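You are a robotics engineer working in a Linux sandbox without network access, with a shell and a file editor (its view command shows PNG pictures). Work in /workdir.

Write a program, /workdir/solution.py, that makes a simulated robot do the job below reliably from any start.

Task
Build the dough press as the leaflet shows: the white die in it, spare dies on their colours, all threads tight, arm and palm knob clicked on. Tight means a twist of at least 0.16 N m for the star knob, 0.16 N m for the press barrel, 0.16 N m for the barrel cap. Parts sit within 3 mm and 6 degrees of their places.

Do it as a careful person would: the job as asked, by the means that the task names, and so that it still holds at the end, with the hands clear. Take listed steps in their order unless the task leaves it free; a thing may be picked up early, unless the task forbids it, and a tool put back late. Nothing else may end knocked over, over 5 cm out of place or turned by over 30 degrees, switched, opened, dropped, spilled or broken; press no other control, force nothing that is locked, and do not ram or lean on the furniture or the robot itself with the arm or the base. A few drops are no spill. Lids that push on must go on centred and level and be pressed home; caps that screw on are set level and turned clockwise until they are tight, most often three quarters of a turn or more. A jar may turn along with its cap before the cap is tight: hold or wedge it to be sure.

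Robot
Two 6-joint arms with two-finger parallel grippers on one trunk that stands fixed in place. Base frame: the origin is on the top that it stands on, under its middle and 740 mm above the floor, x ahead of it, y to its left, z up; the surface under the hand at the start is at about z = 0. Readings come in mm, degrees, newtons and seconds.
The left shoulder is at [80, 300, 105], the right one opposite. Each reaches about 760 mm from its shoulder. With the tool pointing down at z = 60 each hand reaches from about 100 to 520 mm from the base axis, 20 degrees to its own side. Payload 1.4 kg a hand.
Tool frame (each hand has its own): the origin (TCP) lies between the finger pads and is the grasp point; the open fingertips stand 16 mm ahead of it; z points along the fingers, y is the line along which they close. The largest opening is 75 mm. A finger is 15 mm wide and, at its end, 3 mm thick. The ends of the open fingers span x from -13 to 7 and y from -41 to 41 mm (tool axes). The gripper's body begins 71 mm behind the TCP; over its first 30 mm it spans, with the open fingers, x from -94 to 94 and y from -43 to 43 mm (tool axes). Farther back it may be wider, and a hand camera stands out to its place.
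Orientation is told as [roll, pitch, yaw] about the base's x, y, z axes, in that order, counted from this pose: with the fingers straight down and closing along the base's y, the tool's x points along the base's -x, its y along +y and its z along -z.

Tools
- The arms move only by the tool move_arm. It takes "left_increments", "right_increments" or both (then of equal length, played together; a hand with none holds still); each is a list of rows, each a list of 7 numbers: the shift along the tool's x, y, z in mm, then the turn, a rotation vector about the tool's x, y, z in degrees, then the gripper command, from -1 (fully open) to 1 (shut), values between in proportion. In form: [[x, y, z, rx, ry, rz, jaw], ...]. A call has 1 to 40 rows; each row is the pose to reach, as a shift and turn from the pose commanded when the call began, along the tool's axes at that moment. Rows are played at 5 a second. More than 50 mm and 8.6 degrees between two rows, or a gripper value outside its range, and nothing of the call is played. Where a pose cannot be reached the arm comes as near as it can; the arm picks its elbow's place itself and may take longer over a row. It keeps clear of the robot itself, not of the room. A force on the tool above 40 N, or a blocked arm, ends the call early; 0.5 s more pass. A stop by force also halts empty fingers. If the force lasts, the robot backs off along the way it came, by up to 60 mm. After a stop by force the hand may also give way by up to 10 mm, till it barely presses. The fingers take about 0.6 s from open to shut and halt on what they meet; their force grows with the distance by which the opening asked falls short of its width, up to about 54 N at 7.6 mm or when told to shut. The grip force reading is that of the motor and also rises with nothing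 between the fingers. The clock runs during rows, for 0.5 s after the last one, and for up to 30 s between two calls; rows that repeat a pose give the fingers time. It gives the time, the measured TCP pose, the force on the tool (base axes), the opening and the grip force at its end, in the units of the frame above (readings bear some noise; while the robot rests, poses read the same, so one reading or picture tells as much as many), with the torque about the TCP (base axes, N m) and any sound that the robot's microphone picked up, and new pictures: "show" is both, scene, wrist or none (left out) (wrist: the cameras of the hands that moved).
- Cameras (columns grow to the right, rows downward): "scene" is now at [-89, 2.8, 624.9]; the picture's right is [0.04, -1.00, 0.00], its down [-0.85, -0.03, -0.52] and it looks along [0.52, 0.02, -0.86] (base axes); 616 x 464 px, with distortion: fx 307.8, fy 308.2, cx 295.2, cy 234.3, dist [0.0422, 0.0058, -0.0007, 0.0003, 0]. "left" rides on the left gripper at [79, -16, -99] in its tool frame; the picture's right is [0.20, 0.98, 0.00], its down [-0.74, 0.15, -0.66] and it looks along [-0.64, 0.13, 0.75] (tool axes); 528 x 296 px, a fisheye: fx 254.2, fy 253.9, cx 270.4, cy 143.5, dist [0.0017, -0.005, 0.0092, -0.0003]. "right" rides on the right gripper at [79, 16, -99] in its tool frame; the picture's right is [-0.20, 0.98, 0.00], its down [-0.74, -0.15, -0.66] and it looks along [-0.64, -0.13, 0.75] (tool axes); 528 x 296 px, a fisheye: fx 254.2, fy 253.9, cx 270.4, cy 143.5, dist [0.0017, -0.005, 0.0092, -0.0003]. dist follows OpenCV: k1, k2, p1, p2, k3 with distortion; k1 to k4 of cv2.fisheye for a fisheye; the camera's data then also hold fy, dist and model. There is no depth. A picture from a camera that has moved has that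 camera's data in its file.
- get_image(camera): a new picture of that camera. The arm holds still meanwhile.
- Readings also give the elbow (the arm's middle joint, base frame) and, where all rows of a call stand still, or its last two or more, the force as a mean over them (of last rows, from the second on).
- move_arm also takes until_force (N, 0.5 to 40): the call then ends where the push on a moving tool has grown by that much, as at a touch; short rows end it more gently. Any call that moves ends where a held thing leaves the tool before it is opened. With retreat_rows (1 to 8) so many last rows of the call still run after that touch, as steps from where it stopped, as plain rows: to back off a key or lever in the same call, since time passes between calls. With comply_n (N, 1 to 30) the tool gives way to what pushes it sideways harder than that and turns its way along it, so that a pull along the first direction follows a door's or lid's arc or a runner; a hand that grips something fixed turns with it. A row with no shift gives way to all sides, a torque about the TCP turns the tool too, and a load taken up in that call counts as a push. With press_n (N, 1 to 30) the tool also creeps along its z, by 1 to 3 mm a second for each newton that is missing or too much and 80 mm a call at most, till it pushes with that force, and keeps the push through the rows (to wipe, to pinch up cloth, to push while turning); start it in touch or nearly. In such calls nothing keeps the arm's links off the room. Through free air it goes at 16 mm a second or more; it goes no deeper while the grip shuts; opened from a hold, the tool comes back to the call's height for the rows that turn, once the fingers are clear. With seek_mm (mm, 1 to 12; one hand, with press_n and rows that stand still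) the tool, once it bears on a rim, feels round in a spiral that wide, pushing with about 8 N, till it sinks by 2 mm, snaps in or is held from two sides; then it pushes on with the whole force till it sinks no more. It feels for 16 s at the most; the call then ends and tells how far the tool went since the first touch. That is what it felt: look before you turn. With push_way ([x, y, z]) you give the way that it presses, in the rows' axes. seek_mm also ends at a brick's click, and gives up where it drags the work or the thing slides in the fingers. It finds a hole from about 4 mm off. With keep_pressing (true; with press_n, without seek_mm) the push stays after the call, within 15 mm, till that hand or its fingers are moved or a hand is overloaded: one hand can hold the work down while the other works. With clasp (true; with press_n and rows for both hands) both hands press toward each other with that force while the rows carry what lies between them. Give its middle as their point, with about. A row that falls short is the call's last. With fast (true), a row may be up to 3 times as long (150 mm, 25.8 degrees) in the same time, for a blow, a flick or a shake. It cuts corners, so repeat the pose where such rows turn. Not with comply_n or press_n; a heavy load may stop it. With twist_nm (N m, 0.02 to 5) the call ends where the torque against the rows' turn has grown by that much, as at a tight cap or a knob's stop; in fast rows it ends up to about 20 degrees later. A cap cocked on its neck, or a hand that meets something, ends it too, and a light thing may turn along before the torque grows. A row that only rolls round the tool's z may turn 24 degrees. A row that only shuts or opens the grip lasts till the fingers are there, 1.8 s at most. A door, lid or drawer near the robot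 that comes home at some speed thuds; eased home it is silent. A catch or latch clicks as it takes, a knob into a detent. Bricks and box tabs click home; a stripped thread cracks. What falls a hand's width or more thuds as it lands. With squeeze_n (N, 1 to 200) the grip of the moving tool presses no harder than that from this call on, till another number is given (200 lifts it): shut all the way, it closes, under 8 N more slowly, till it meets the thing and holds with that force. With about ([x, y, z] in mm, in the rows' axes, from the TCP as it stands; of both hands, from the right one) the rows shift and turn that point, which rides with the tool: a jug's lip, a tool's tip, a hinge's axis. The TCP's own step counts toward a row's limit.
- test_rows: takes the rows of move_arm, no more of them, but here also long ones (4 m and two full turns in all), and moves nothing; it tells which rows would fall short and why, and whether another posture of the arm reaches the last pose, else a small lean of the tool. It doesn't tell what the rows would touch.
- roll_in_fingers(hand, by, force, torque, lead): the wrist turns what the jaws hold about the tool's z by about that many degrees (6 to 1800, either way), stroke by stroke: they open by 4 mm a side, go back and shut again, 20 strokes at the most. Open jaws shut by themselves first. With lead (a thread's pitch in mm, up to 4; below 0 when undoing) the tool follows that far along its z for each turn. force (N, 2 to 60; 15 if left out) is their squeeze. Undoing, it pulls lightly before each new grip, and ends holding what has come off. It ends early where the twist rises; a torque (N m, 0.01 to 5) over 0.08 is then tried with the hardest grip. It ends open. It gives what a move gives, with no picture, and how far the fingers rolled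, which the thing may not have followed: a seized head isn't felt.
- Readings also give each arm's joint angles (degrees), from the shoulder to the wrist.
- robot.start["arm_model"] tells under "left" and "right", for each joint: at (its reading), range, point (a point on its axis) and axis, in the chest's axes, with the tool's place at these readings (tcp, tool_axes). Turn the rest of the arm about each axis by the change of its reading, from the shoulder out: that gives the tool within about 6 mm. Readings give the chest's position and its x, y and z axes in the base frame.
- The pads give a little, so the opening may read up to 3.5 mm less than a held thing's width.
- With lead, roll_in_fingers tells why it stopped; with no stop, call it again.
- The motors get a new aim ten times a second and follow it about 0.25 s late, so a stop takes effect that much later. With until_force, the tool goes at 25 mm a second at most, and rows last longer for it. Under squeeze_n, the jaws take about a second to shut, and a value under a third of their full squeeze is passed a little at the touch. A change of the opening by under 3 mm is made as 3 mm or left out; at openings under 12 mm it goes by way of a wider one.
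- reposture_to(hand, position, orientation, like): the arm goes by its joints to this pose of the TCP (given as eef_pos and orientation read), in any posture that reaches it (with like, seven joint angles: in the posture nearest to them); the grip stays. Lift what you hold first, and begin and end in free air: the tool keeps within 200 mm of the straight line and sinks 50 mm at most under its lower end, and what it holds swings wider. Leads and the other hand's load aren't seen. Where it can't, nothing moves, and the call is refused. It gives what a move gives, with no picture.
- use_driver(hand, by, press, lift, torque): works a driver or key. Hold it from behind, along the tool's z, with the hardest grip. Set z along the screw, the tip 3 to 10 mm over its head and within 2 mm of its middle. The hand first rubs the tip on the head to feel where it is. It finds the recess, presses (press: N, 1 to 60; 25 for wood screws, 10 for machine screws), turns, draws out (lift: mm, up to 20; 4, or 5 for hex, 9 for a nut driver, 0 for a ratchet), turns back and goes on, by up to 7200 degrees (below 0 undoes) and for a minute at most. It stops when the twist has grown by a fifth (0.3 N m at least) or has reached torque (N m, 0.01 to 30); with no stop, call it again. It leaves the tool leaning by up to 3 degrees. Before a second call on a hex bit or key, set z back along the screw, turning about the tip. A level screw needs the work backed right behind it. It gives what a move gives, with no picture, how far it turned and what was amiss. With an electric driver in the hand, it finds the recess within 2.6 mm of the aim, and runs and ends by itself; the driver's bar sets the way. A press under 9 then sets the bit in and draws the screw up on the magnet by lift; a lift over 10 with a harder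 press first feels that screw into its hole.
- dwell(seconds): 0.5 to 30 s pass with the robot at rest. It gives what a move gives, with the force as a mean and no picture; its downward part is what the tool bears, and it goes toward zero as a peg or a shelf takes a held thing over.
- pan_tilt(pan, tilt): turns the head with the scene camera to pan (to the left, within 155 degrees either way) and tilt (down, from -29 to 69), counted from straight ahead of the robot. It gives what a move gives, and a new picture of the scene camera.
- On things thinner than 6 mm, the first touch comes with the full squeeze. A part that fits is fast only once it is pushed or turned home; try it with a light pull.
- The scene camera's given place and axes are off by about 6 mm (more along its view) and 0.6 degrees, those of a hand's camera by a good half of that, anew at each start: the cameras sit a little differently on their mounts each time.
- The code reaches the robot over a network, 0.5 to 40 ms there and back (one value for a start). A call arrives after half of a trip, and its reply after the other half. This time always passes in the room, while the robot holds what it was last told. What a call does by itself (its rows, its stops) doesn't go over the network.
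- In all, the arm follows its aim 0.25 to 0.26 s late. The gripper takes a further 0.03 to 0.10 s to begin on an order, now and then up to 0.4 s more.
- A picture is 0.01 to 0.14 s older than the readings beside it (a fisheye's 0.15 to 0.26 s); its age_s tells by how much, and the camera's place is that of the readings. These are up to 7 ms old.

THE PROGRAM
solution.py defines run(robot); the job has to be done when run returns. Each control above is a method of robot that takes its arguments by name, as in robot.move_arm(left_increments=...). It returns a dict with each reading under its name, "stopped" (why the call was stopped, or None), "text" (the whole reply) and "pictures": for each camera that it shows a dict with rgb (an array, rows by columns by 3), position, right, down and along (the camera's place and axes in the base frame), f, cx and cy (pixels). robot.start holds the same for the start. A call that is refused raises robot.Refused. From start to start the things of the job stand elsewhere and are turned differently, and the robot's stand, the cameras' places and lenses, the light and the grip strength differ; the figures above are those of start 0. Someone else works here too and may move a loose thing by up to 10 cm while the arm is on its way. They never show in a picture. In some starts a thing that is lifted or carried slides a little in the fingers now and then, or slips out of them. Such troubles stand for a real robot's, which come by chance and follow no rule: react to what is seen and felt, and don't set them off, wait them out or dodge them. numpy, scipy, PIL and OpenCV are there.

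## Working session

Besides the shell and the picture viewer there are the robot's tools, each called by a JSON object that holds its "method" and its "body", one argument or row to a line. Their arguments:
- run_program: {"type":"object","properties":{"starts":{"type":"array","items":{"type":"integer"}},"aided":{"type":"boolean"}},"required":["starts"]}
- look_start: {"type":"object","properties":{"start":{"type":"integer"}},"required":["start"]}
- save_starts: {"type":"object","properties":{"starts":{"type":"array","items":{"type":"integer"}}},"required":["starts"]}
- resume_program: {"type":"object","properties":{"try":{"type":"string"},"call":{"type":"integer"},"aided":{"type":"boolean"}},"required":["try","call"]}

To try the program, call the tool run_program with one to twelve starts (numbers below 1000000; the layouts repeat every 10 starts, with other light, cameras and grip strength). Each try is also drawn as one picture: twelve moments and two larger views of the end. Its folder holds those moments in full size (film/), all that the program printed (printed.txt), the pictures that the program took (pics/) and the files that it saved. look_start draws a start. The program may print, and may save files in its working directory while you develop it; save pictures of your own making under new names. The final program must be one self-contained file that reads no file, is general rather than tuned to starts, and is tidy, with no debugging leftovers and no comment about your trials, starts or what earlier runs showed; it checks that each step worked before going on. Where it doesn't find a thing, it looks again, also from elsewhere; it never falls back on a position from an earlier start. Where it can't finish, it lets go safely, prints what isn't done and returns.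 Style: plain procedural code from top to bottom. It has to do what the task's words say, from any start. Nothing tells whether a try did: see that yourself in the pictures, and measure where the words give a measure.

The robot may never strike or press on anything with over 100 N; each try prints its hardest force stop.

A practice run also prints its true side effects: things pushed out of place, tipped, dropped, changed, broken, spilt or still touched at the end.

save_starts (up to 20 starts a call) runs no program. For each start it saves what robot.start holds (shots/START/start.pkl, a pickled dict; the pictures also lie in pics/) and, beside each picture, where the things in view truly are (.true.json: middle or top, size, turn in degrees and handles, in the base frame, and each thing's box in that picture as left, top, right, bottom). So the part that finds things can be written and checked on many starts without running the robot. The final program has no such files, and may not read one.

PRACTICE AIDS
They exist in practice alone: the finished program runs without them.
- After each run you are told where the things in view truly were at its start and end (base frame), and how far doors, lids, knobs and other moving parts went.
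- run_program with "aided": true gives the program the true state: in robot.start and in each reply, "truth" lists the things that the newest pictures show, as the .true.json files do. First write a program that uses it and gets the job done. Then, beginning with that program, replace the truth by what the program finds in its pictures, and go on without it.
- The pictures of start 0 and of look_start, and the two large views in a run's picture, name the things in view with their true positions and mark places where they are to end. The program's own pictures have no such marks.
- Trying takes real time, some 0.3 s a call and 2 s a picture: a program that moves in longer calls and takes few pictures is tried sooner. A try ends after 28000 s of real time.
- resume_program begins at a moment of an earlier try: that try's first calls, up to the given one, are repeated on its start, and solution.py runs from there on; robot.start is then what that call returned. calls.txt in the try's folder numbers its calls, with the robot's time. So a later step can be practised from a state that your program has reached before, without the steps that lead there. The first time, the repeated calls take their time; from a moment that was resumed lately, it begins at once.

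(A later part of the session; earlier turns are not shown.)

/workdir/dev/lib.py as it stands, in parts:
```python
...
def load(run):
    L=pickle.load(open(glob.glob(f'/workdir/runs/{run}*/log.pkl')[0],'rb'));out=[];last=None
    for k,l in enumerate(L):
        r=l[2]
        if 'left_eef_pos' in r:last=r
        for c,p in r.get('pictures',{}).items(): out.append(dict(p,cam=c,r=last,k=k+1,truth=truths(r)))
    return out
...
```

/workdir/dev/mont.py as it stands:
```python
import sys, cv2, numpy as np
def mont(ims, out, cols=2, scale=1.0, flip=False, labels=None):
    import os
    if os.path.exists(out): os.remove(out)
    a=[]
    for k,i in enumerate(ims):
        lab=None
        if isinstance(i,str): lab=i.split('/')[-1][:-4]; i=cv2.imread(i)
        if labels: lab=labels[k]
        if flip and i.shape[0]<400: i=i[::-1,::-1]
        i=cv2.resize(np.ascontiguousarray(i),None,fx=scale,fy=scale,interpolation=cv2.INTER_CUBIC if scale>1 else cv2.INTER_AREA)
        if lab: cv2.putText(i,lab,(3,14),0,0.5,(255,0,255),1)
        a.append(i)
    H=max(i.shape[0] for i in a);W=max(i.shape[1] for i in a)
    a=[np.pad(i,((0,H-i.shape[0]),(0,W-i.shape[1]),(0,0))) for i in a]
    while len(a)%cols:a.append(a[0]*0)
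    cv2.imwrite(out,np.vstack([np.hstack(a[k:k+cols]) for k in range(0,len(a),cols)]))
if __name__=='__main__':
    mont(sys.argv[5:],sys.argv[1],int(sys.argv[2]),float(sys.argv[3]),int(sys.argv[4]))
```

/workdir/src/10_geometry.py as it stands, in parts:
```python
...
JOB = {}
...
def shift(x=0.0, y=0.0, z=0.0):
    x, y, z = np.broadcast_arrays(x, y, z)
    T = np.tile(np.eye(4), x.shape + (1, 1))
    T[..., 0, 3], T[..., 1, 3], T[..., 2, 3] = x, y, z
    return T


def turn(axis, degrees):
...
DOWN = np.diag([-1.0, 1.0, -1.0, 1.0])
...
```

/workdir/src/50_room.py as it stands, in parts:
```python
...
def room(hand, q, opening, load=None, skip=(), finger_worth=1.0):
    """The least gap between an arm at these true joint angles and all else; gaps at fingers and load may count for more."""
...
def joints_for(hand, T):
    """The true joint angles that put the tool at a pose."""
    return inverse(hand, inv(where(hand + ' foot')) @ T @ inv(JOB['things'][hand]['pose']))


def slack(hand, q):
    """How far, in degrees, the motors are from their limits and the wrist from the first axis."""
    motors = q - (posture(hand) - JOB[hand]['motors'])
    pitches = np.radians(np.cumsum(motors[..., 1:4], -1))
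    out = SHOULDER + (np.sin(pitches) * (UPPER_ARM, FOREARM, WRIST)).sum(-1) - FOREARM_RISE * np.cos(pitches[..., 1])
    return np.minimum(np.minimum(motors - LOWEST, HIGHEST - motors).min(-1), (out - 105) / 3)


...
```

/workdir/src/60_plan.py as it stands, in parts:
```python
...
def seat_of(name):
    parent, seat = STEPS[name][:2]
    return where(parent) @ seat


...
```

```bash
cd /workdir; cut -c1-200 runs/015_start11/log.txt | grep -v "squeeze_n\|spot stand\|spot press arm\|   move " | head -120
```

```text
[336 623s] SNAP plunger
[338 626s] spot plunger right True m 0.86 n 87 s 1.3 d [-0.   0.7 -0.8  2.   0.6  0. ] err [-0.2 -1.5 -0.5] tilt 2/0
[343 637s]       WEIGHT plunger 0.25 +- 0.24
[345 640s] spot barrel right None  d [ 0.  0.  0. -0. -0. -0.] err [ 1.9  3.8 -0.4] tilt 0/0
[345 640s] spot plunger right True m 0.73 n 70 s 0.1 d [-0.3 -0.3  0.1  0.   0.2 -0.2] err [ 0.3 -0.7 -0.3] tilt 1/1
[346 640s] spot barrel left  True m 0.71 n 117 s 6.3 d [ 5.2 -2.7 -1.1 -0.2  1.4 -2.5] err [-0.3 -2.9 -0.8] tilt 1/0
[346 640s] spot plunger left  True m 0.69 n 116 s 5.6 d [ 0.1 -2.1  2.4 -1.9 -0.6 -0.1] err [ 0.3 -0.7  1. ] tilt 1/1
[346 640s]   == STUDY plunger [-6.7  1.6 91.1] tilt [-1.7  0.7] sd [1.37, 0.89, 0.6] plunger c=[269.0, 46.0, 268.0] yaw -50.0 tilt 1 (call 346)
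[346 640s] SNAP plunger lined up
[347 643s]       WEIGHT plunger 1.16 +- 0.24
[347 643s]       want [-0.  -0.  73.6] got [-2.3 -0.7 70.9] tilt [-0.5  0.4] f 0 lead [ 0.3 -1.7  1.  -1.6  0.7  0.4]
[348 643s] spot barrel left  True m 0.69 n 79 s 0.3 d [ 0.   0.2 -0.2 -0.  -0.   0. ] err [ 0.3 -2.1 -1.8] tilt 1/0
[348 643s] spot plunger left  True m 0.77 n 116 s 1.0 d [ 0.4  0.6  0.1 -0.2 -0.1  0. ] err [ 0.1 -0.4  1.7] tilt 1/1
[349 643s] spot barrel right None  d [ 0.  0.  0. -0. -0. -0.] err [ 0.  -2.1 -1.9] tilt 1/0
[349 643s] spot plunger right True m 0.73 n 70 s 0.3 d [-0.1 -0.2  0.2  0.  -0.  -0. ] err [ 0.  -0.4  1.6] tilt 1/1
[349 643s]   == STUDY plunger [-2.5 -0.1 70.9] tilt [-0.7  0.4] sd [1.14, 0.84, 0.65] plunger c=[267.0, 41.0, 247.0] yaw -52.0 tilt 1 (call 349)
[350 644s]       want [-0.  -0.  72.6] got [-2.1  0.3 71.3] tilt [-0.   0.2] f 0 lead [-0.2 -1.6  1.  -1.5  0.8 -0.6]
[351 645s]       want [-0.  -0.  72.6] got [-2.   0.4 71.3] tilt [0.  0.1] f 0 lead [-0.2 -1.6  0.8  0.1  0.8 -0.8]
[352 648s]       want [-0.   0.  66.1] got [-2.1  0.7 66.4] tilt [ 0.4 -0.3] f [ 0.   0.  -0.3] lead [-0.2 -1.   0.4 -0.4  0.7 -0.8]
[353 648s] spot barrel left  True m 0.71 n 79 s 0.2 d [-0.2  0.1 -0.1  0.1  0.   0.1] err [-0.1 -2.  -1.8] tilt 1/0
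[353 648s] spot plunger left  True m 0.86 n 107 s 0.4 d [ 0.1 -0.3  0.3 -0.2 -0.2  0. ] err [-0.1 -0.8  1.2] tilt 2/2
[354 648s] spot barrel right None  d [ 0.  0.  0.  0. -0. -0.] err [-0.  -1.9 -1.9] tilt 1/0
[354 648s] spot plunger right True m 0.76 n 70 s 0.1 d [ 0.  -0.1  0.1  0.   0.1 -0. ] err [-0.  -0.9  1.1] tilt 2/2
[354 648s]   == STUDY plunger [-1.7  0.5 66.6] tilt [ 0.3 -0.2] sd [1.01, 0.7, 0.54] plunger c=[267.0, 40.0, 243.0] yaw -52.0 tilt 2 (call 354)
[354 648s] plunger right in 8 [-1.7  0.5 66.6]
[355 652s]       WEIGHT plunger 0.88 +- 0.23
[355 652s]       want [-0.  -0.  -1.5] got [-1.1  0.6  3.7] tilt [ 0.5 -0.1] f 0 lead [-0.2 -0.9  1.1 -1.8 -0.2 -0.7]
[356 652s] spot barrel left  True m 0.69 n 106 s 1.0 d [-0.3  0.1 -0.  -0.   0.2  0.2] err [ 0.  -1.9 -1.9] tilt 2/0
[356 652s] spot plunger left  None  d [ 0.  0.  0. -0.  0.  0.] err [ 0.3 -1.2  1.2] tilt 2/2
[357 652s] spot barrel right True m 0.69 n 120 s 10.9 d [-0.1 -0.8  1.  -0.6 -1.2 -0.6] err [-0.4 -1.  -1.2] tilt 1/0
[357 652s] spot plunger right None  d [-0.  0.  0.  0. -0. -0.] err [ 0.5 -1.6  0.6] tilt 2/2
[357 652s]   == STUDY plunger [0.  1.3 2.5] tilt [ 0.9 -0.5] sd [0.42, 0.65, 0.47] plunger c=[267.0, 41.0, 180.0] yaw -52.0 tilt 2 (call 357)
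[357 652s] down [0.  1.3 2.5]
[357 652s] SNAP down
[359 653s] spot barrel left  True m 0.68 n 106 s 1.4 d [-0.1  0.  -0.  -0.   0.2 -0. ] err [-0.4 -1.1 -1.2] tilt 1/0
[359 653s] spot plunger left  True m 0.70 n 17 s 0.9 d [-0.1 -0.5 -0.1  0.1 -0.  -0. ] err [ 0.2 -2.2  0.7] tilt 2/2
[360 653s] spot barrel right True m 0.70 n 119 s 4.2 d [ 0.5 -0.  -0.1 -0.1 -0.4 -0. ] err [-0.4 -1.2 -1.3] tilt 1/0
[360 653s] spot plunger right None  d [-0.  0.  0.  0.  0. -0.] err [ 0.2 -2.   0.6] tilt 2/2
[360 653s]   == STUDY plunger [0.1 1.1 2.5] tilt [ 1.1 -0.6] sd [0.49, 0.57, 0.53] plunger c=[267.0, 41.0, 180.0] yaw -52.0 tilt 2 (call 360)
[360 653s] seen [0.1 1.1 2.5]
[363 656s] spot barrel left  True m 0.70 n 111 s 1.5 d [-0.1  0.1 -0.   0.   0.1 -0. ] err [-0.4 -1.2 -1.3] tilt 1/0
[363 656s] spot plunger left  True m 0.73 n 48 s 1.8 d [-0.6 -0.3 -1.6 -1.   0.2  0. ] err [ 0.5 -3.2 -1. ] tilt 2/0
[364 656s] spot barrel right True m 0.72 n 120 s 2.8 d [-1.  -0.6  0.4 -0.1 -0.1  0. ] err [-0.7 -1.3 -1.1] tilt 1/0
[364 656s] spot plunger right True m 0.60 n 52 s 0.7 d [-0.9  0.4  0.2 -0.4 -0.7  0. ] err [-0.1 -1.5 -0.5] tilt 1/0
[364 656s]   == STUDY plunger [-1.1  0.4  1.1] tilt [-0.2  0. ] sd [0.63, 0.8, 0.33] plunger c=[267.0, 43.0, 180.0] yaw -53.0 tilt 0 (call 364)
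[364 656s] plunger left at (-1.1 0.4 1.1 | -0.2 0.0 yaw 40.1) plunger c=[267.0, 43.0, 180.0] yaw -53.0 tilt 0 (call 364)
[364 656s] SNAP barrel cap
[367 664s] spot barrel cap right True m 0.85 n 104 s 1.9 d [-2.5 -5.9  0.4 -0.  -0.3  0. ] err [-2.6 -4.8  0.1] tilt 0/0
[373 674s]       WEIGHT barrel cap 0.05 +- 0.83
[374 674s] spot barrel cap right True m 0.80 n 84 s 0.7 d [ 0.2 -0.5 -0.2 -1.8 -0.  -0. ] err [-0.4 -2.5 -0.4] tilt 2/0
[380 683s] spot barrel cap right True m 0.86 n 105 s 0.4 d [ 0.  -0.6 -0.2 -0.7 -0.3  0. ] err [-0.3 -3.2 -0.1] tilt 1/0
[387 696s]       WEIGHT barrel cap -0.01 +- 0.31
[389 699s] spot barrel right True m 0.76 n 73 s 1.7 d [-1.2 -0.5  0.3  0.  -0.  -0.2] err [-0.8 -0.9 -1. ] tilt 1/0
[389 699s] spot plunger right True m 0.73 n 41 s 0.3 d [ 0.2  0.   0.   0.1 -0.2  0. ] err [-0.2 -1.1 -0.4] tilt 1/0
[389 699s] spot barrel cap right True m 0.82 n 84 s 0.1 d [-0.2  0.4  0.4  0.8  0.1 -0.1] err [-0.3 -2.4  0.2] tilt 1/1
[390 699s] spot barrel left  True m 0.74 n 47 s 3.4 d [-1.3  1.3 -0.7  0.1  0.2  0.1] err [-0.8 -0.6 -1. ] tilt 1/0
[390 699s] spot plunger left  True m 0.62 n 43 s 0.4 d [ 0.1  0.4 -0.1 -0.1 -0.  -0.1] err [-0.  -0.7 -0.5] tilt 1/0
[390 699s] spot barrel cap left  True m 0.78 n 71 s 1.0 d [ 0.1 -0.4  0.   0.3  0.3  0.1] err [-0.1 -1.9  0.1] tilt 1/1
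[390 699s]   == STUDY barrel cap [ 2.6 -1.6 73.7] tilt [-0.1  0.4] sd [0.35, 0.45, 0.3] barrel cap c=[265.0, 39.0, 262.0] yaw 137.0 tilt 1 (call 390)
[390 699s] SNAP barrel cap lined up
[391 702s]       WEIGHT barrel cap 1.95 +- 0.33
[391 702s]       want [ 0.  0. 47.] got [-1.2  2.2 43.9] tilt [-0.7  0.2] f 0 lead [ 0.1 -1.7  0.9 -1.8  0.6  0.4]
[392 702s] spot barrel left  True m 0.74 n 44 s 0.3 d [-0.2 -0.  -0.1 -0.   0.   0. ] err [-0.8 -0.6 -1.1] tilt 1/0
[392 702s] spot plunger left  True m 0.86 n 15 s 0.2 d [ 0.   0.1  0.  -0.  -0.  -0. ] err [ 0.  -0.6 -0.5] tilt 1/0
[392 702s] spot barrel cap left  True m 0.86 n 69 s 0.1 d [-0.  -0.1 -0.1  0.1 -0.1 -0. ] err [-0.1 -0.8  0.3] tilt 1/0
[393 702s] spot barrel right True m 0.76 n 105 s 4.5 d [-0.4 -0.1  0.5 -0.  -0.4 -0. ] err [-0.7 -0.4 -1. ] tilt 1/0
[393 702s] spot plunger right True m 0.70 n 30 s 0.6 d [ 0.1  0.1 -0.4  0.1 -0.   0. ] err [ 0.1 -0.6 -0.6] tilt 1/0
[393 702s] spot barrel cap right True m 0.84 n 84 s 0.5 d [ 0.1  0.   0.1 -0.2 -0.1 -0. ] err [-0.2 -1.2  0.2] tilt 1/0
[393 702s]   == STUDY barrel cap [-0.4  2.1 43.7] tilt [-0.1  0.1] sd [0.27, 0.42, 0.32] barrel cap c=[269.0, 42.0, 232.0] yaw 137.0 tilt 0 (call 393)
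[394 704s]       want [-0. -0. 46.] got [-1.6 -0.1 44. ] tilt [-0.2 -0. ] f 0 lead [-0.  -1.6 -1.5 -0.   0.5  0.4]
[395 705s]       want [-0. -0. 46.] got [-0.8  1.1 44.4] tilt [-0.  -0.1] f 0 lead [-0.4 -1.4 -1.7  0.3 -0.7 -0.5]
[396 708s]       want [-0.  -0.  39.5] got [-1.3  1.2 38.5] tilt [-0.2  0.2] f [ 0.   0.  -0.3] lead [-0.3 -1.8  0.9 -1.6 -0.6 -0.6]
[397 708s] spot barrel left  True m 0.74 n 43 s 0.2 d [-0.1  0.  -0.1 -0.   0.   0. ] err [-0.7 -0.4 -1. ] tilt 1/0
[397 708s] spot plunger left  True m 0.71 n 23 s 0.5 d [ 0.  -0.1 -0.1 -0.2 -0.  -0. ] err [ 0.1 -0.6 -0.7] tilt 0/0
[397 708s] spot barrel cap left  True m 0.84 n 64 s 0.4 d [-0.  -0.2 -0.1  0.2 -0.   0. ] err [ 0.1 -2.  -0.1] tilt 1/0
[398 708s] spot barrel right True m 0.74 n 99 s 1.4 d [ 0.1  0.2  0.1  0.  -0.1  0. ] err [-0.7 -0.3 -1. ] tilt 1/0
[398 708s] spot plunger right True m 0.68 n 35 s 2.2 d [ 0.   0.2 -0.4  0.2  0.2  0. ] err [ 0.1 -0.7 -1. ] tilt 1/0
[398 708s] spot barrel cap right True m 0.82 n 80 s 0.5 d [-0.   0.1  0.1 -0.2 -0.   0. ] err [-0.1 -2.1 -0.1] tilt 1/0
[398 708s]   == STUDY barrel cap [-1.2  1.1 38.4] tilt [-0.2  0.2] sd [0.24, 0.34, 0.26] barrel cap c=[268.0, 44.0, 227.0] yaw 137.0 tilt 0 (call 398)
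[398 708s] barrel cap right in 8 [-1.2  1.1 38.4]
[399 711s]       WEIGHT barrel cap 2.02 +- 0.33
[399 711s]       want [ 0. -0. 14.] got [-0.7  2.  12.4] tilt [-0.3  0.3] f 0 lead [ 0.2 -2.   1.2 -2.   0.6 -0.3]
[400 711s] spot barrel left  None  d [0. 0. 0. 0. 0. 0.] err [-0.7 -0.4 -1. ] tilt 1/0
[400 711s] spot plunger left  True m 0.71 n 32 s 0.9 d [ 0.2  0.2  0.1 -0.1  0.   0. ] err [ 0.1 -0.7 -0.9] tilt 1/0
[400 711s] spot barrel cap left  True m 0.80 n 51 s 1.1 d [ 0.4  0.5 -0.3 -0.   0.1 -0. ] err [ 0.2 -2.4 -0.3] tilt 1/0
[401 711s] spot barrel right True m 0.78 n 57 s 0.8 d [ 0.2 -0.   0.2  0.  -0.1 -0. ] err [-0.4 -0.5 -1. ] tilt 1/0
[401 711s] spot plunger right True m 0.77 n 32 s 0.4 d [-0.   0.1 -0.3  0.   0.   0. ] err [ 0.3 -0.7 -1. ] tilt 1/0
[401 711s] spot barrel cap right True m 0.74 n 77 s 0.6 d [-0.1  0.   0.2  0.  -0.2 -0. ] err [-0.1 -2.   0. ] tilt 1/0
[401 711s]   == STUDY barrel cap [-1.   1.1 12.5] tilt [-0.2  0.4] sd [0.22, 0.39, 0.29] barrel cap c=[268.0, 44.0, 201.0] yaw 137.0 tilt 0 (call 401)
[402 712s]       want [ 0. -0. 13.] got [-1.3  0.6 12.3] tilt [ 0.1 -0.1] f 0 lead [ 0.2 -1.5  0.7 -1.6  0.7  0.5]
[403 713s]       want [ 0. -0. 13.] got [-1.3  0.6 12.3] tilt [0.2 0.1] f 0 lead [ 0.2 -1.5 -1.4 -0.   0.8  0.4]
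[404 715s]       want [-0.  -0.   6.5] got [-1.6  0.2 12.1] tilt [ 0.9 -0.4] f [ 0.   0.  -0.3] lead [ 0.2 -1.   1.  -1.4  0.7 -0.6]
[405 715s] spot barrel left  None  d [ 0. -0.  0. -0. -0.  0.] err [-0.4 -0.5 -1. ] tilt 1/0
[405 715s] spot plunger left  True m 0.66 n 31 s 0.3 d [ 0.1  0.1  0.  -0.  -0.   0. ] err [ 0.4 -0.7 -0.9] tilt 1/0
[405 715s] spot barrel cap left  True m 0.78 n 49 s 0.2 d [-0.2 -0.2  0.1  0.  -0.   0. ] err [-0.8 -1.4 -0.2] tilt 1/1
[406 715s] spot barrel right True m 0.74 n 59 s 0.9 d [ 0.1 -0.2 -0.1  0.1 -0.  -0. ] err [-0.6 -0.5 -1. ] tilt 1/0
[406 715s] spot plunger right True m 0.77 n 31 s 0.6 d [-0.   0.1 -0.2  0.  -0.1  0. ] err [ 0.2 -0.6 -1.1] tilt 1/0
[406 715s] spot barrel cap right True m 0.75 n 76 s 0.1 d [ 0.   0.1  0.   0.  -0.  -0. ] err [-0.2 -1.7 -0.2] tilt 1/1
[406 715s]   == STUDY barrel cap [-1.4  1.2 12.3] tilt [ 0.8 -0.4] sd [0.22, 0.35, 0.26] barrel cap c=[268.0, 44.0, 201.0] yaw 137.0 tilt 1 (call 406)
[407 718s]       want [ 0.   0.  10.3] got [ 1.3  0.3 11.6] tilt [ 0.1 -0.1] f [-0.6 -0.5 -1. ] lead [ 0.3  0.7 -1.   1.   0.5 -0.4]
[408 718s] spot barrel left  None  d [-0. -0.  0. -0. -0.  0.] err [-0.6 -0.4 -1.1] tilt 1/0
[408 718s] spot plunger left  True m 0.57 n 32 s 0.4 d [ 0.  -0.   0.1  0.   0.  -0. ] err [ 0.2  0.3 -1.1] tilt 1/1
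[408 718s] spot barrel cap left  True m 0.80 n 42 s 0.9 d [ 0.4  0.2 -0.4 -0.1  0.  -0. ] err [ 0.6 -1.2 -0.3] tilt 1/1
[408 718s]   == STUDY barrel cap [ 1.3  0.  11.2] tilt [ 0.1 -0.2] sd [0.35, 0.38, 0.32] barrel cap c=[266.0, 41.0, 200.0] yaw 137.0 tilt 1 (call 408)
[409 720s]       want [-0.7 -1.3  9.2] got [-0.4 -0.6  9.2] tilt [-0.   0.1] f [-0.3  0.6 -1. ] lead [ 0.4  0.7  0.6 -1.6  0.2  0.4]
[410 720s] spot barrel left  None  d [ 0.  0. -0. -0. -0.  0.] err [-0.5 -0.4 -1. ] tilt 1/0
[410 720s] spot plunger left  True m 0.65 n 33 s 1.8 d [ 0.   0.2 -0.3 -0.  -0.   0. ] err [ 0.3 -0.6 -1.1] tilt 1/0
[410 720s] spot barrel cap left  True m 0.85 n 37 s 0.0 d [ 0.  -0.1 -0.   0.   0.   0. ] err [ 0.  -1.5 -0.2] tilt 1/0
[410 720s]   == STUDY barrel cap [-0.3 -0.6  9.3] tilt [-0.1  0.1] sd [0.43, 0.39, 0.35] barrel cap c=[266.0, 43.0, 198.0] yaw 137.0 tilt 0 (call 410)
[410 720s] barrel cap right in 12 [-0.3 -0.6  9.3]
[411 722s]       want [-0.3 -0.6  8.8] got [ 0.6 -0.4  5.9] tilt [-0.5  0.1] f [ 0  0 -2] lead [ 0.3  0.9  0.4 -0.5  0.5  0.3]
[412 723s]       want [ 0.6 -0.4  5.4] got [ 0.5 -0.4  5.6] tilt [-0.5  0.1] f [ 0  0 -4] lead [0.3 1.4 1.5 0.4 0.5 0.3]
[413 723s] spot barrel left  None  d [ 0.  0.  0. -0.  0.  0.] err [-0.5 -0.4 -1.1] tilt 1/0
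[413 723s] spot plunger left  True m 0.61 n 36 s 0.3 d [ 0.1  0.1  0.1 -0.  -0.   0. ] err [ 0.3 -0.6 -1.1] tilt 1/0
[413 723s] spot barrel cap left  True m 0.88 n 32 s 0.3 d [ 0.1 -0.1 -0.2 -0.1 -0.1  0. ] err [ 0.1 -1.2 -0.2] tilt 0/0
[414 723s] spot barrel right True m 0.86 n 57 s 1.0 d [ 0.2 -0.   0.   0.  -0.  -0. ] err [-0.6 -0.5 -1.1] tilt 1/0
[414 723s] spot plunger right True m 0.69 n 36 s 0.2 d [-0.  0.  0. -0. -0.  0.] err [ 0.2 -0.6 -1.2] tilt 1/0
[414 723s] spot barrel cap right True m 0.79 n 76 s 0.3 d [-0.3 -0.1  0.3  0.  -0.   0. ] err [ 0.3 -1.1 -0. ] tilt 0/0
[414 723s]   == STUDY barrel cap [ 0.3 -0.2  5.6] tilt [-0.3  0.2] sd [0.21, 0.36, 0.26] barrel cap c=[266.0, 42.0, 194.0] yaw 137.0 tilt 0 (call 414)
[414 723s] down [ 0.3 -0.2  5.6]
```

```bash
cd /workdir && cut -c1-220 runs/015_start11/log.txt | grep "swing\|grew" ; tail -22 runs/015_start11/log.txt | cut -c1-200; python3 dev/mont.py /tmp/m.png 2 0.7 0 runs/015_start11/v{346,354,390,389,405,476}.jpg
```

```text
[417 729s]       swing -60 short 0.7 [-0.4  0.6  4.9] [0.  0.  5.6] tq [-0.01, 0.08, 0.11] grip 22.0 lead [ 0.3  1.3 -1.4  0.9  0.5  1.3]
[421 740s]       swing -115 short 0.8 [-0.2  0.3  6.1] [0.  0.  5.6] tq [-0.21, 0.07, 0.1] grip 18.8 lead [ 0.1  1.2 -0.9  0.8  0.6  1.3]
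[425 749s]       swing -115 short 1.2 [-1.   2.3  5.9] [0.  0.  5.6] tq [-0.14, 0.05, 0.12] grip 20.1 lead [-0.   1.1 -0.8  0.5  0.7  1.5]
[429 759s]       swing -115 short 1.3 [-1.2  3.4  5.9] [0.  0.  5.6] tq [-0.18, 0.1, 0.12] grip 18.7 lead [-0.   1.3 -1.1  0.6  0.9  1.5]
[433 768s]       swing -115 short 1.6 [-1.4  1.9  5.9] [0.  0.  5.6] tq [-0.24, 0.06, 0.11] grip 20.2 lead [ 0.1  1.7 -1.6  1.2  0.9  2.1]
[437 778s]       swing -115 short 0.8 [-0.7  1.2  6. ] [0.  0.  5.6] tq [-0.14, -0.02, 0.13] grip 18.2 lead [ 0.1  1.  -0.7  0.4  0.9  1.3]
[441 788s]       swing -115 short 1.4 [-0.6  1.4  5.8] [0.  0.  5.6] tq [-0.24, 0.06, 0.14] grip 19.4 lead [ 0.   1.3 -1.2  0.9  0.7  1.9]
[445 797s]       swing -115 short 1.1 [-1.2  2.4  6.3] [0.  0.  5.6] tq [-0.23, 0.07, 0.14] grip 19.0 lead [ 0.2  1.3 -0.9  0.5  1.2  1.6]
[449 807s]       swing -115 short 1.2 [-0.8  2.1  4.8] [0.  0.  5.6] tq [-0.15, 0.07, 0.16] grip 18.4 lead [ 0.   1.3 -1.4  0.9  0.8  1.6]
[453 816s]       swing -115 short 1.3 [-0.8  0.8  5.9] [0.  0.  5.6] tq [-0.13, 0.04, 0.12] grip 20.6 lead [ 0.2  1.5 -1.4  1.1  1.   1.9]
[457 824s]    move r 19 {'fast': False, 'twist_nm': 0.25} [264.5  38.3 205.4] e [58.  9. 79. 59. 85. -4.] F [-0.7, 0.4, -0.2] [0.05, 0.07, -0.22] op 58.5 stopped in row 10 (right hand): the torque grew by the amount aske
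[457 824s]       swing -115 short 61.7 [-0.7 -0.5  6.7] [0.  0.  5.6] tq [0.05, 0.07, -0.22] grip 19.9 lead [0. 0. 0. 0. 0. 0.]
[460 827s]       swing -2 short 1.2 [-0.8  0.4  6.4] [0.  0.  5.6] tq [-0.11, 0.06, 0.31] grip 50.4 lead [-0.1 -0.5  1.3 -0.9  0.8  1.7]
[461 828s]       swing -2 short 1.7 [-0.6  0.7  6.5] [0.  0.  5.6] tq [-0.18, 0.08, 0.41] grip 50.5 lead [ 0.2 -0.3  1.3 -0.9  1.4  2.5]
[462 829s]       swing -2 short 1.7 [-1.1  0.5  6.6] [0.  0.  5.6] tq [-0.19, -0.02, 0.4] grip 50.5 lead [ 0.3  1.   1.4 -0.9  1.6  2.6]
[466 834s]    move r 19 {'fast': False, 'twist_nm': 0.25} [267.5  39.1 204.4] e [ 52.  18.  66.  76.  61. -55.] F [-6.3, -4.7, -2.9] [0.01, -0.07, -0.39] op 59.6 stopped in row 4 (right hand): the torque grew by the amou
[466 834s]       swing -115 short 109.7 [ 0.7 -0.9  5.9] [0.  0.  5.6] tq [0.01, -0.07, -0.39] grip 19.4 lead [0. 0. 0. 0. 0. 0.]
[469 837s]       swing -2 short 1.3 [ 0.5 -1.4  5.9] [0.  0.  5.6] tq [-0.07, 0.07, 0.39] grip 50.7 lead [ 0.  -0.4  0.9 -0.7  1.1  1.9]
[470 838s]       swing -2 short 1.7 [-0.3 -0.9  5.7] [0.  0.  5.6] tq [0.09, -0.12, 0.4] grip 49.7 lead [ 0.1 -0.6  1.2 -1.   1.6  2.6]
[471 839s]       swing -2 short 2.6 [-0.1 -1.1  5.5] [0.  0.  5.6] tq [-0.08, 0.15, 0.72] grip 49.8 lead [ 0.1 -0.7  1.3 -1.3  1.9  3.6]
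[473 842s]       swing -45 short 2.0 [-0.2 -2.3  4.8] [0.  0.  5.6] tq [-0.08, 0.08, 0.1] grip 0.0 lead [ 0.4 -1.7  1.3 -1.3  1.9  2.6]
[475 844s] spot plunger left  None  d [-0.  0.  0.  0. -0.  0.] err [ 0.3 -0.6 -1.2] tilt 1/0
[475 844s] spot barrel cap left  None  d [ 0.  0.  0.  0. -0.  0.] err [-0.5 -0.9  5.7] tilt 1/0
[476 844s] spot stand right True m 0.84 n 35 s 0.3 d [ 0.   1.5  0.  -0.   0.   1. ] err [1.6 0.3 0.4] tilt 0/0
[476 844s] spot press arm right True m 0.74 n 59 s 1.6 d [-0.3 -0.3 -0.   0.  -0.1 -1.1] err [-0.5  0.6  0.1] tilt 0/0
[476 844s] spot barrel right True m 0.69 n 40 s 0.2 d [0.2 0.  0.1 0.1 0.  0.1] err [-0.4  0.2 -1. ] tilt 0/0
[476 844s] spot plunger right True m 0.59 n 38 s 0.3 d [-0.1 -0.   0.3 -0.1 -0.1  0. ] err [ 0.3  0.2 -1. ] tilt 0/0
[476 844s] spot barrel cap right True m 0.81 n 97 s 4.5 d [ 0.5 -0.1 -6.1 -0.1  0.1 -0. ] err [-0.6 -0.5 -0.2] tilt 1/0
[476 844s]   == STUDY barrel cap [ 0.3 -0.  -0.7] tilt [0.1 0.1] sd [0.4, 0.3, 0.44] barrel cap c=[267.0, 42.0, 188.0] yaw 137.0 tilt 0 (call 476)
[476 844s] barrel cap left at (0.3 -0.0 -0.7 | 0.1 0.1 yaw -0.0) barrel cap c=[267.0, 42.0, 188.0] yaw 137.0 tilt 0 (call 476)
[476 844s] SNAP palm knob
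[477 848s]    move r 11 {'fast': True} [106.  -87.2  62.7] e [ 65. -36. 148.  34.  63. -35.] F [-0.1, 3.9, 2.7] [-0.13, 0.01, -0.1] op 75.1 
[478 848s] spot palm knob right True m 0.61 n 86 s 0.5 d [ 1.3 -1.8  0.8 -0.5  0.5  0. ] err [-1.7 -1.1  0.4] tilt 1/0
[479 849s]    move r 3 {'fast': False} [ 97.9 -82.6  52.9] e [ 67. -34. 150.  31.  62. -33.] F [1.2, -1.1, 3.4] [-0.11, -0.07, 0.0] op 59.9 
[480 852s]    move r 8 {'fast': False} [ 92.5 -63.1  29.1] e [ 71. -27. 153.  19.  64. -30.] F [1.9, -0.8, 4.5] [-0.04, 0.05, 0.09] op 59.9 
[481 852s]    move r 2 {'fast': False} [ 90.6 -63.   30.8] e [ 71. -28. 153.  19.  64. -29.] F [2.9, 4.0, 2.4] [-0.05, 0.09, 0.08] op 59.9 
[482 854s]    move r 1 {'fast': False, 'squeeze_n': 200} [ 92.7 -62.9  30.5] e [ 71. -28. 153.  19.  64. -29.] F [1.9, 3.8, 1.5] [-0.05, 0.04, 0.03] op 38.5 
[483 855s]    move r 5 {'fast': False} [ 91.9 -60.3  60.9] e [ 72. -30. 147.  27.  65. -29.] F [0.4, 0.3, -4.4] [0.1, -0.01, 0.08] op 38.5 
[484 860s]    move r 14 {'fast': True} [266.6  36.6 278.6] e [59.  7. 68. 64. 89.  2.] F [-3.9, -5.1, -8.4] [0.09, -0.06, 0.06] op 38.5 
[484 860s]       WEIGHT palm knob -1.01 +- 0.24
[484 860s] palm knob found no place from which the left hand could look
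[484 860s] SNAP end
[484 860s] real 1008 s, sim 860 s, cpu 15 s
```

View /tmp/m.png

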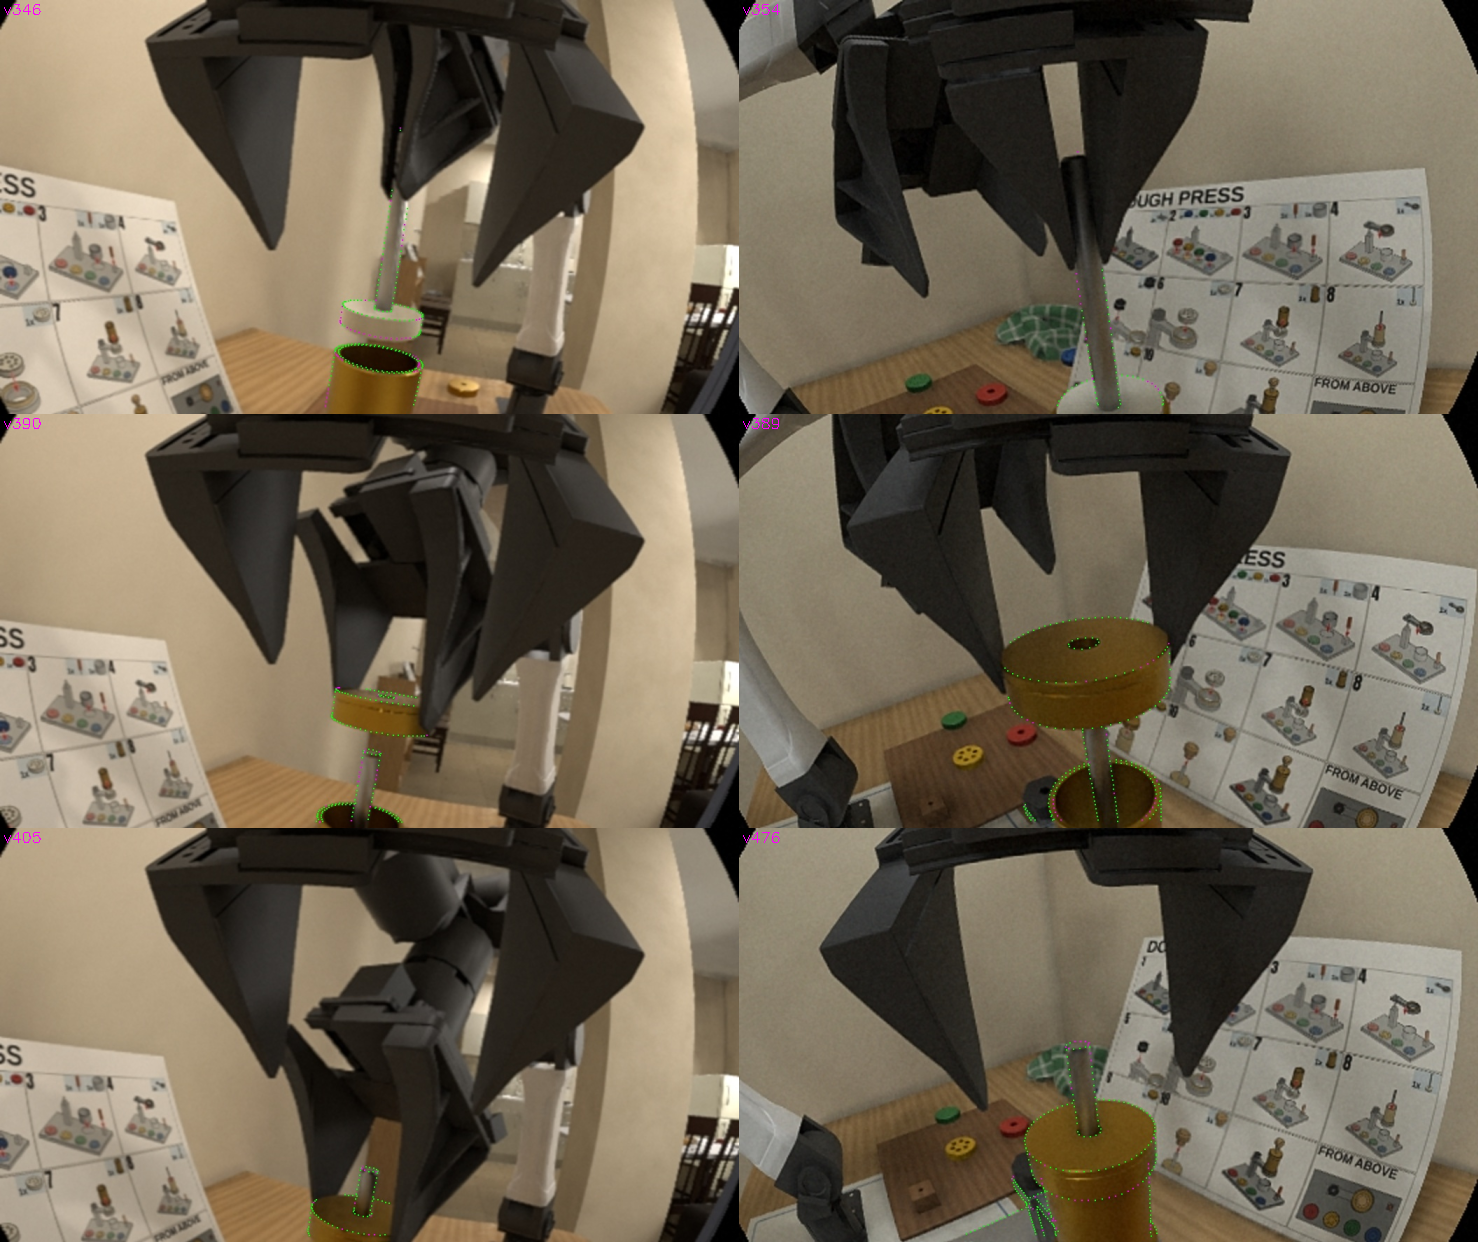

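```bash
cd /workdir
cd dev && cat > t11.py <<'E'
from lib import *
J,R,p,T=pickle.load(open('../runs/015_start11/v478.pkl','rb'))
JOB.update(pickle.load(open('../runs/015_start11/snap484.pkl','rb')));JOB['reading']=R
hand='left';point=seat_of('palm knob')[:3,3]+(0,0,14)
turns, tilts, ranges = (a.ravel() for a in np.meshgrid(np.arange(0, 360, 12), (0, 15, 30, 42, 54), (70, 110, 170)))
poses = shift(*point) @ turn('z', turns) @ turn('y', -tilts) @ DOWN @ shift(-12, 0, -ranges)
q=joints_for(hand, poses);able=slack(hand,q)>3
for a in zip(turns[able],tilts[able],ranges[able],room(hand,q[able],75).round(),q[able].round()): print(*a)
E
python3 t11.py
```

```text
288 42 70 -38.0 [ 39.  -9.  79.  73.  68. -25.]
300 42 70 -33.0 [ 45. -12.  82.  69.  80. -11.]
300 42 110 -28.0 [ 43. -12.  74.  79.  78. -13.]
312 42 70 -37.0 [ 51. -13.  83.  69.  92.   3.]
312 42 110 -31.0 [ 52. -13.  75.  77.  92.   3.]
324 42 70 -39.0 [ 57. -11.  81.  71. 103.  17.]
336 42 70 -48.0 [ 62.  -7.  77.  76. 114.  31.]
276 54 70 3.0 [ 27. -14.  91.  67.  47. -42.]
288 54 70 -12.0 [ 33. -22.  98.  58.  59. -25.]
288 54 110 13.0 [ 26. -22.  91.  69.  54. -31.]
300 54 70 -21.0 [ 42. -26. 101.  53.  75. -11.]
300 54 110 -2.0 [ 38. -29.  96.  62.  72. -13.]
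312 54 70 -34.0 [ 52. -27. 102.  52.  93.   3.]
312 54 110 -12.0 [ 53. -30.  97.  60.  93.   3.]
324 54 70 -37.0 [ 62. -25. 100.  55. 110.  17.]
324 54 110 -17.0 [ 67. -27.  94.  64. 114.  20.]
336 54 70 -39.0 [ 70. -19.  95.  61. 125.  32.]
336 54 110 -21.0 [ 77. -19.  88.  73. 129.  39.]
348 54 70 -43.0 [ 75. -10.  87.  73. 135.  50.]
```

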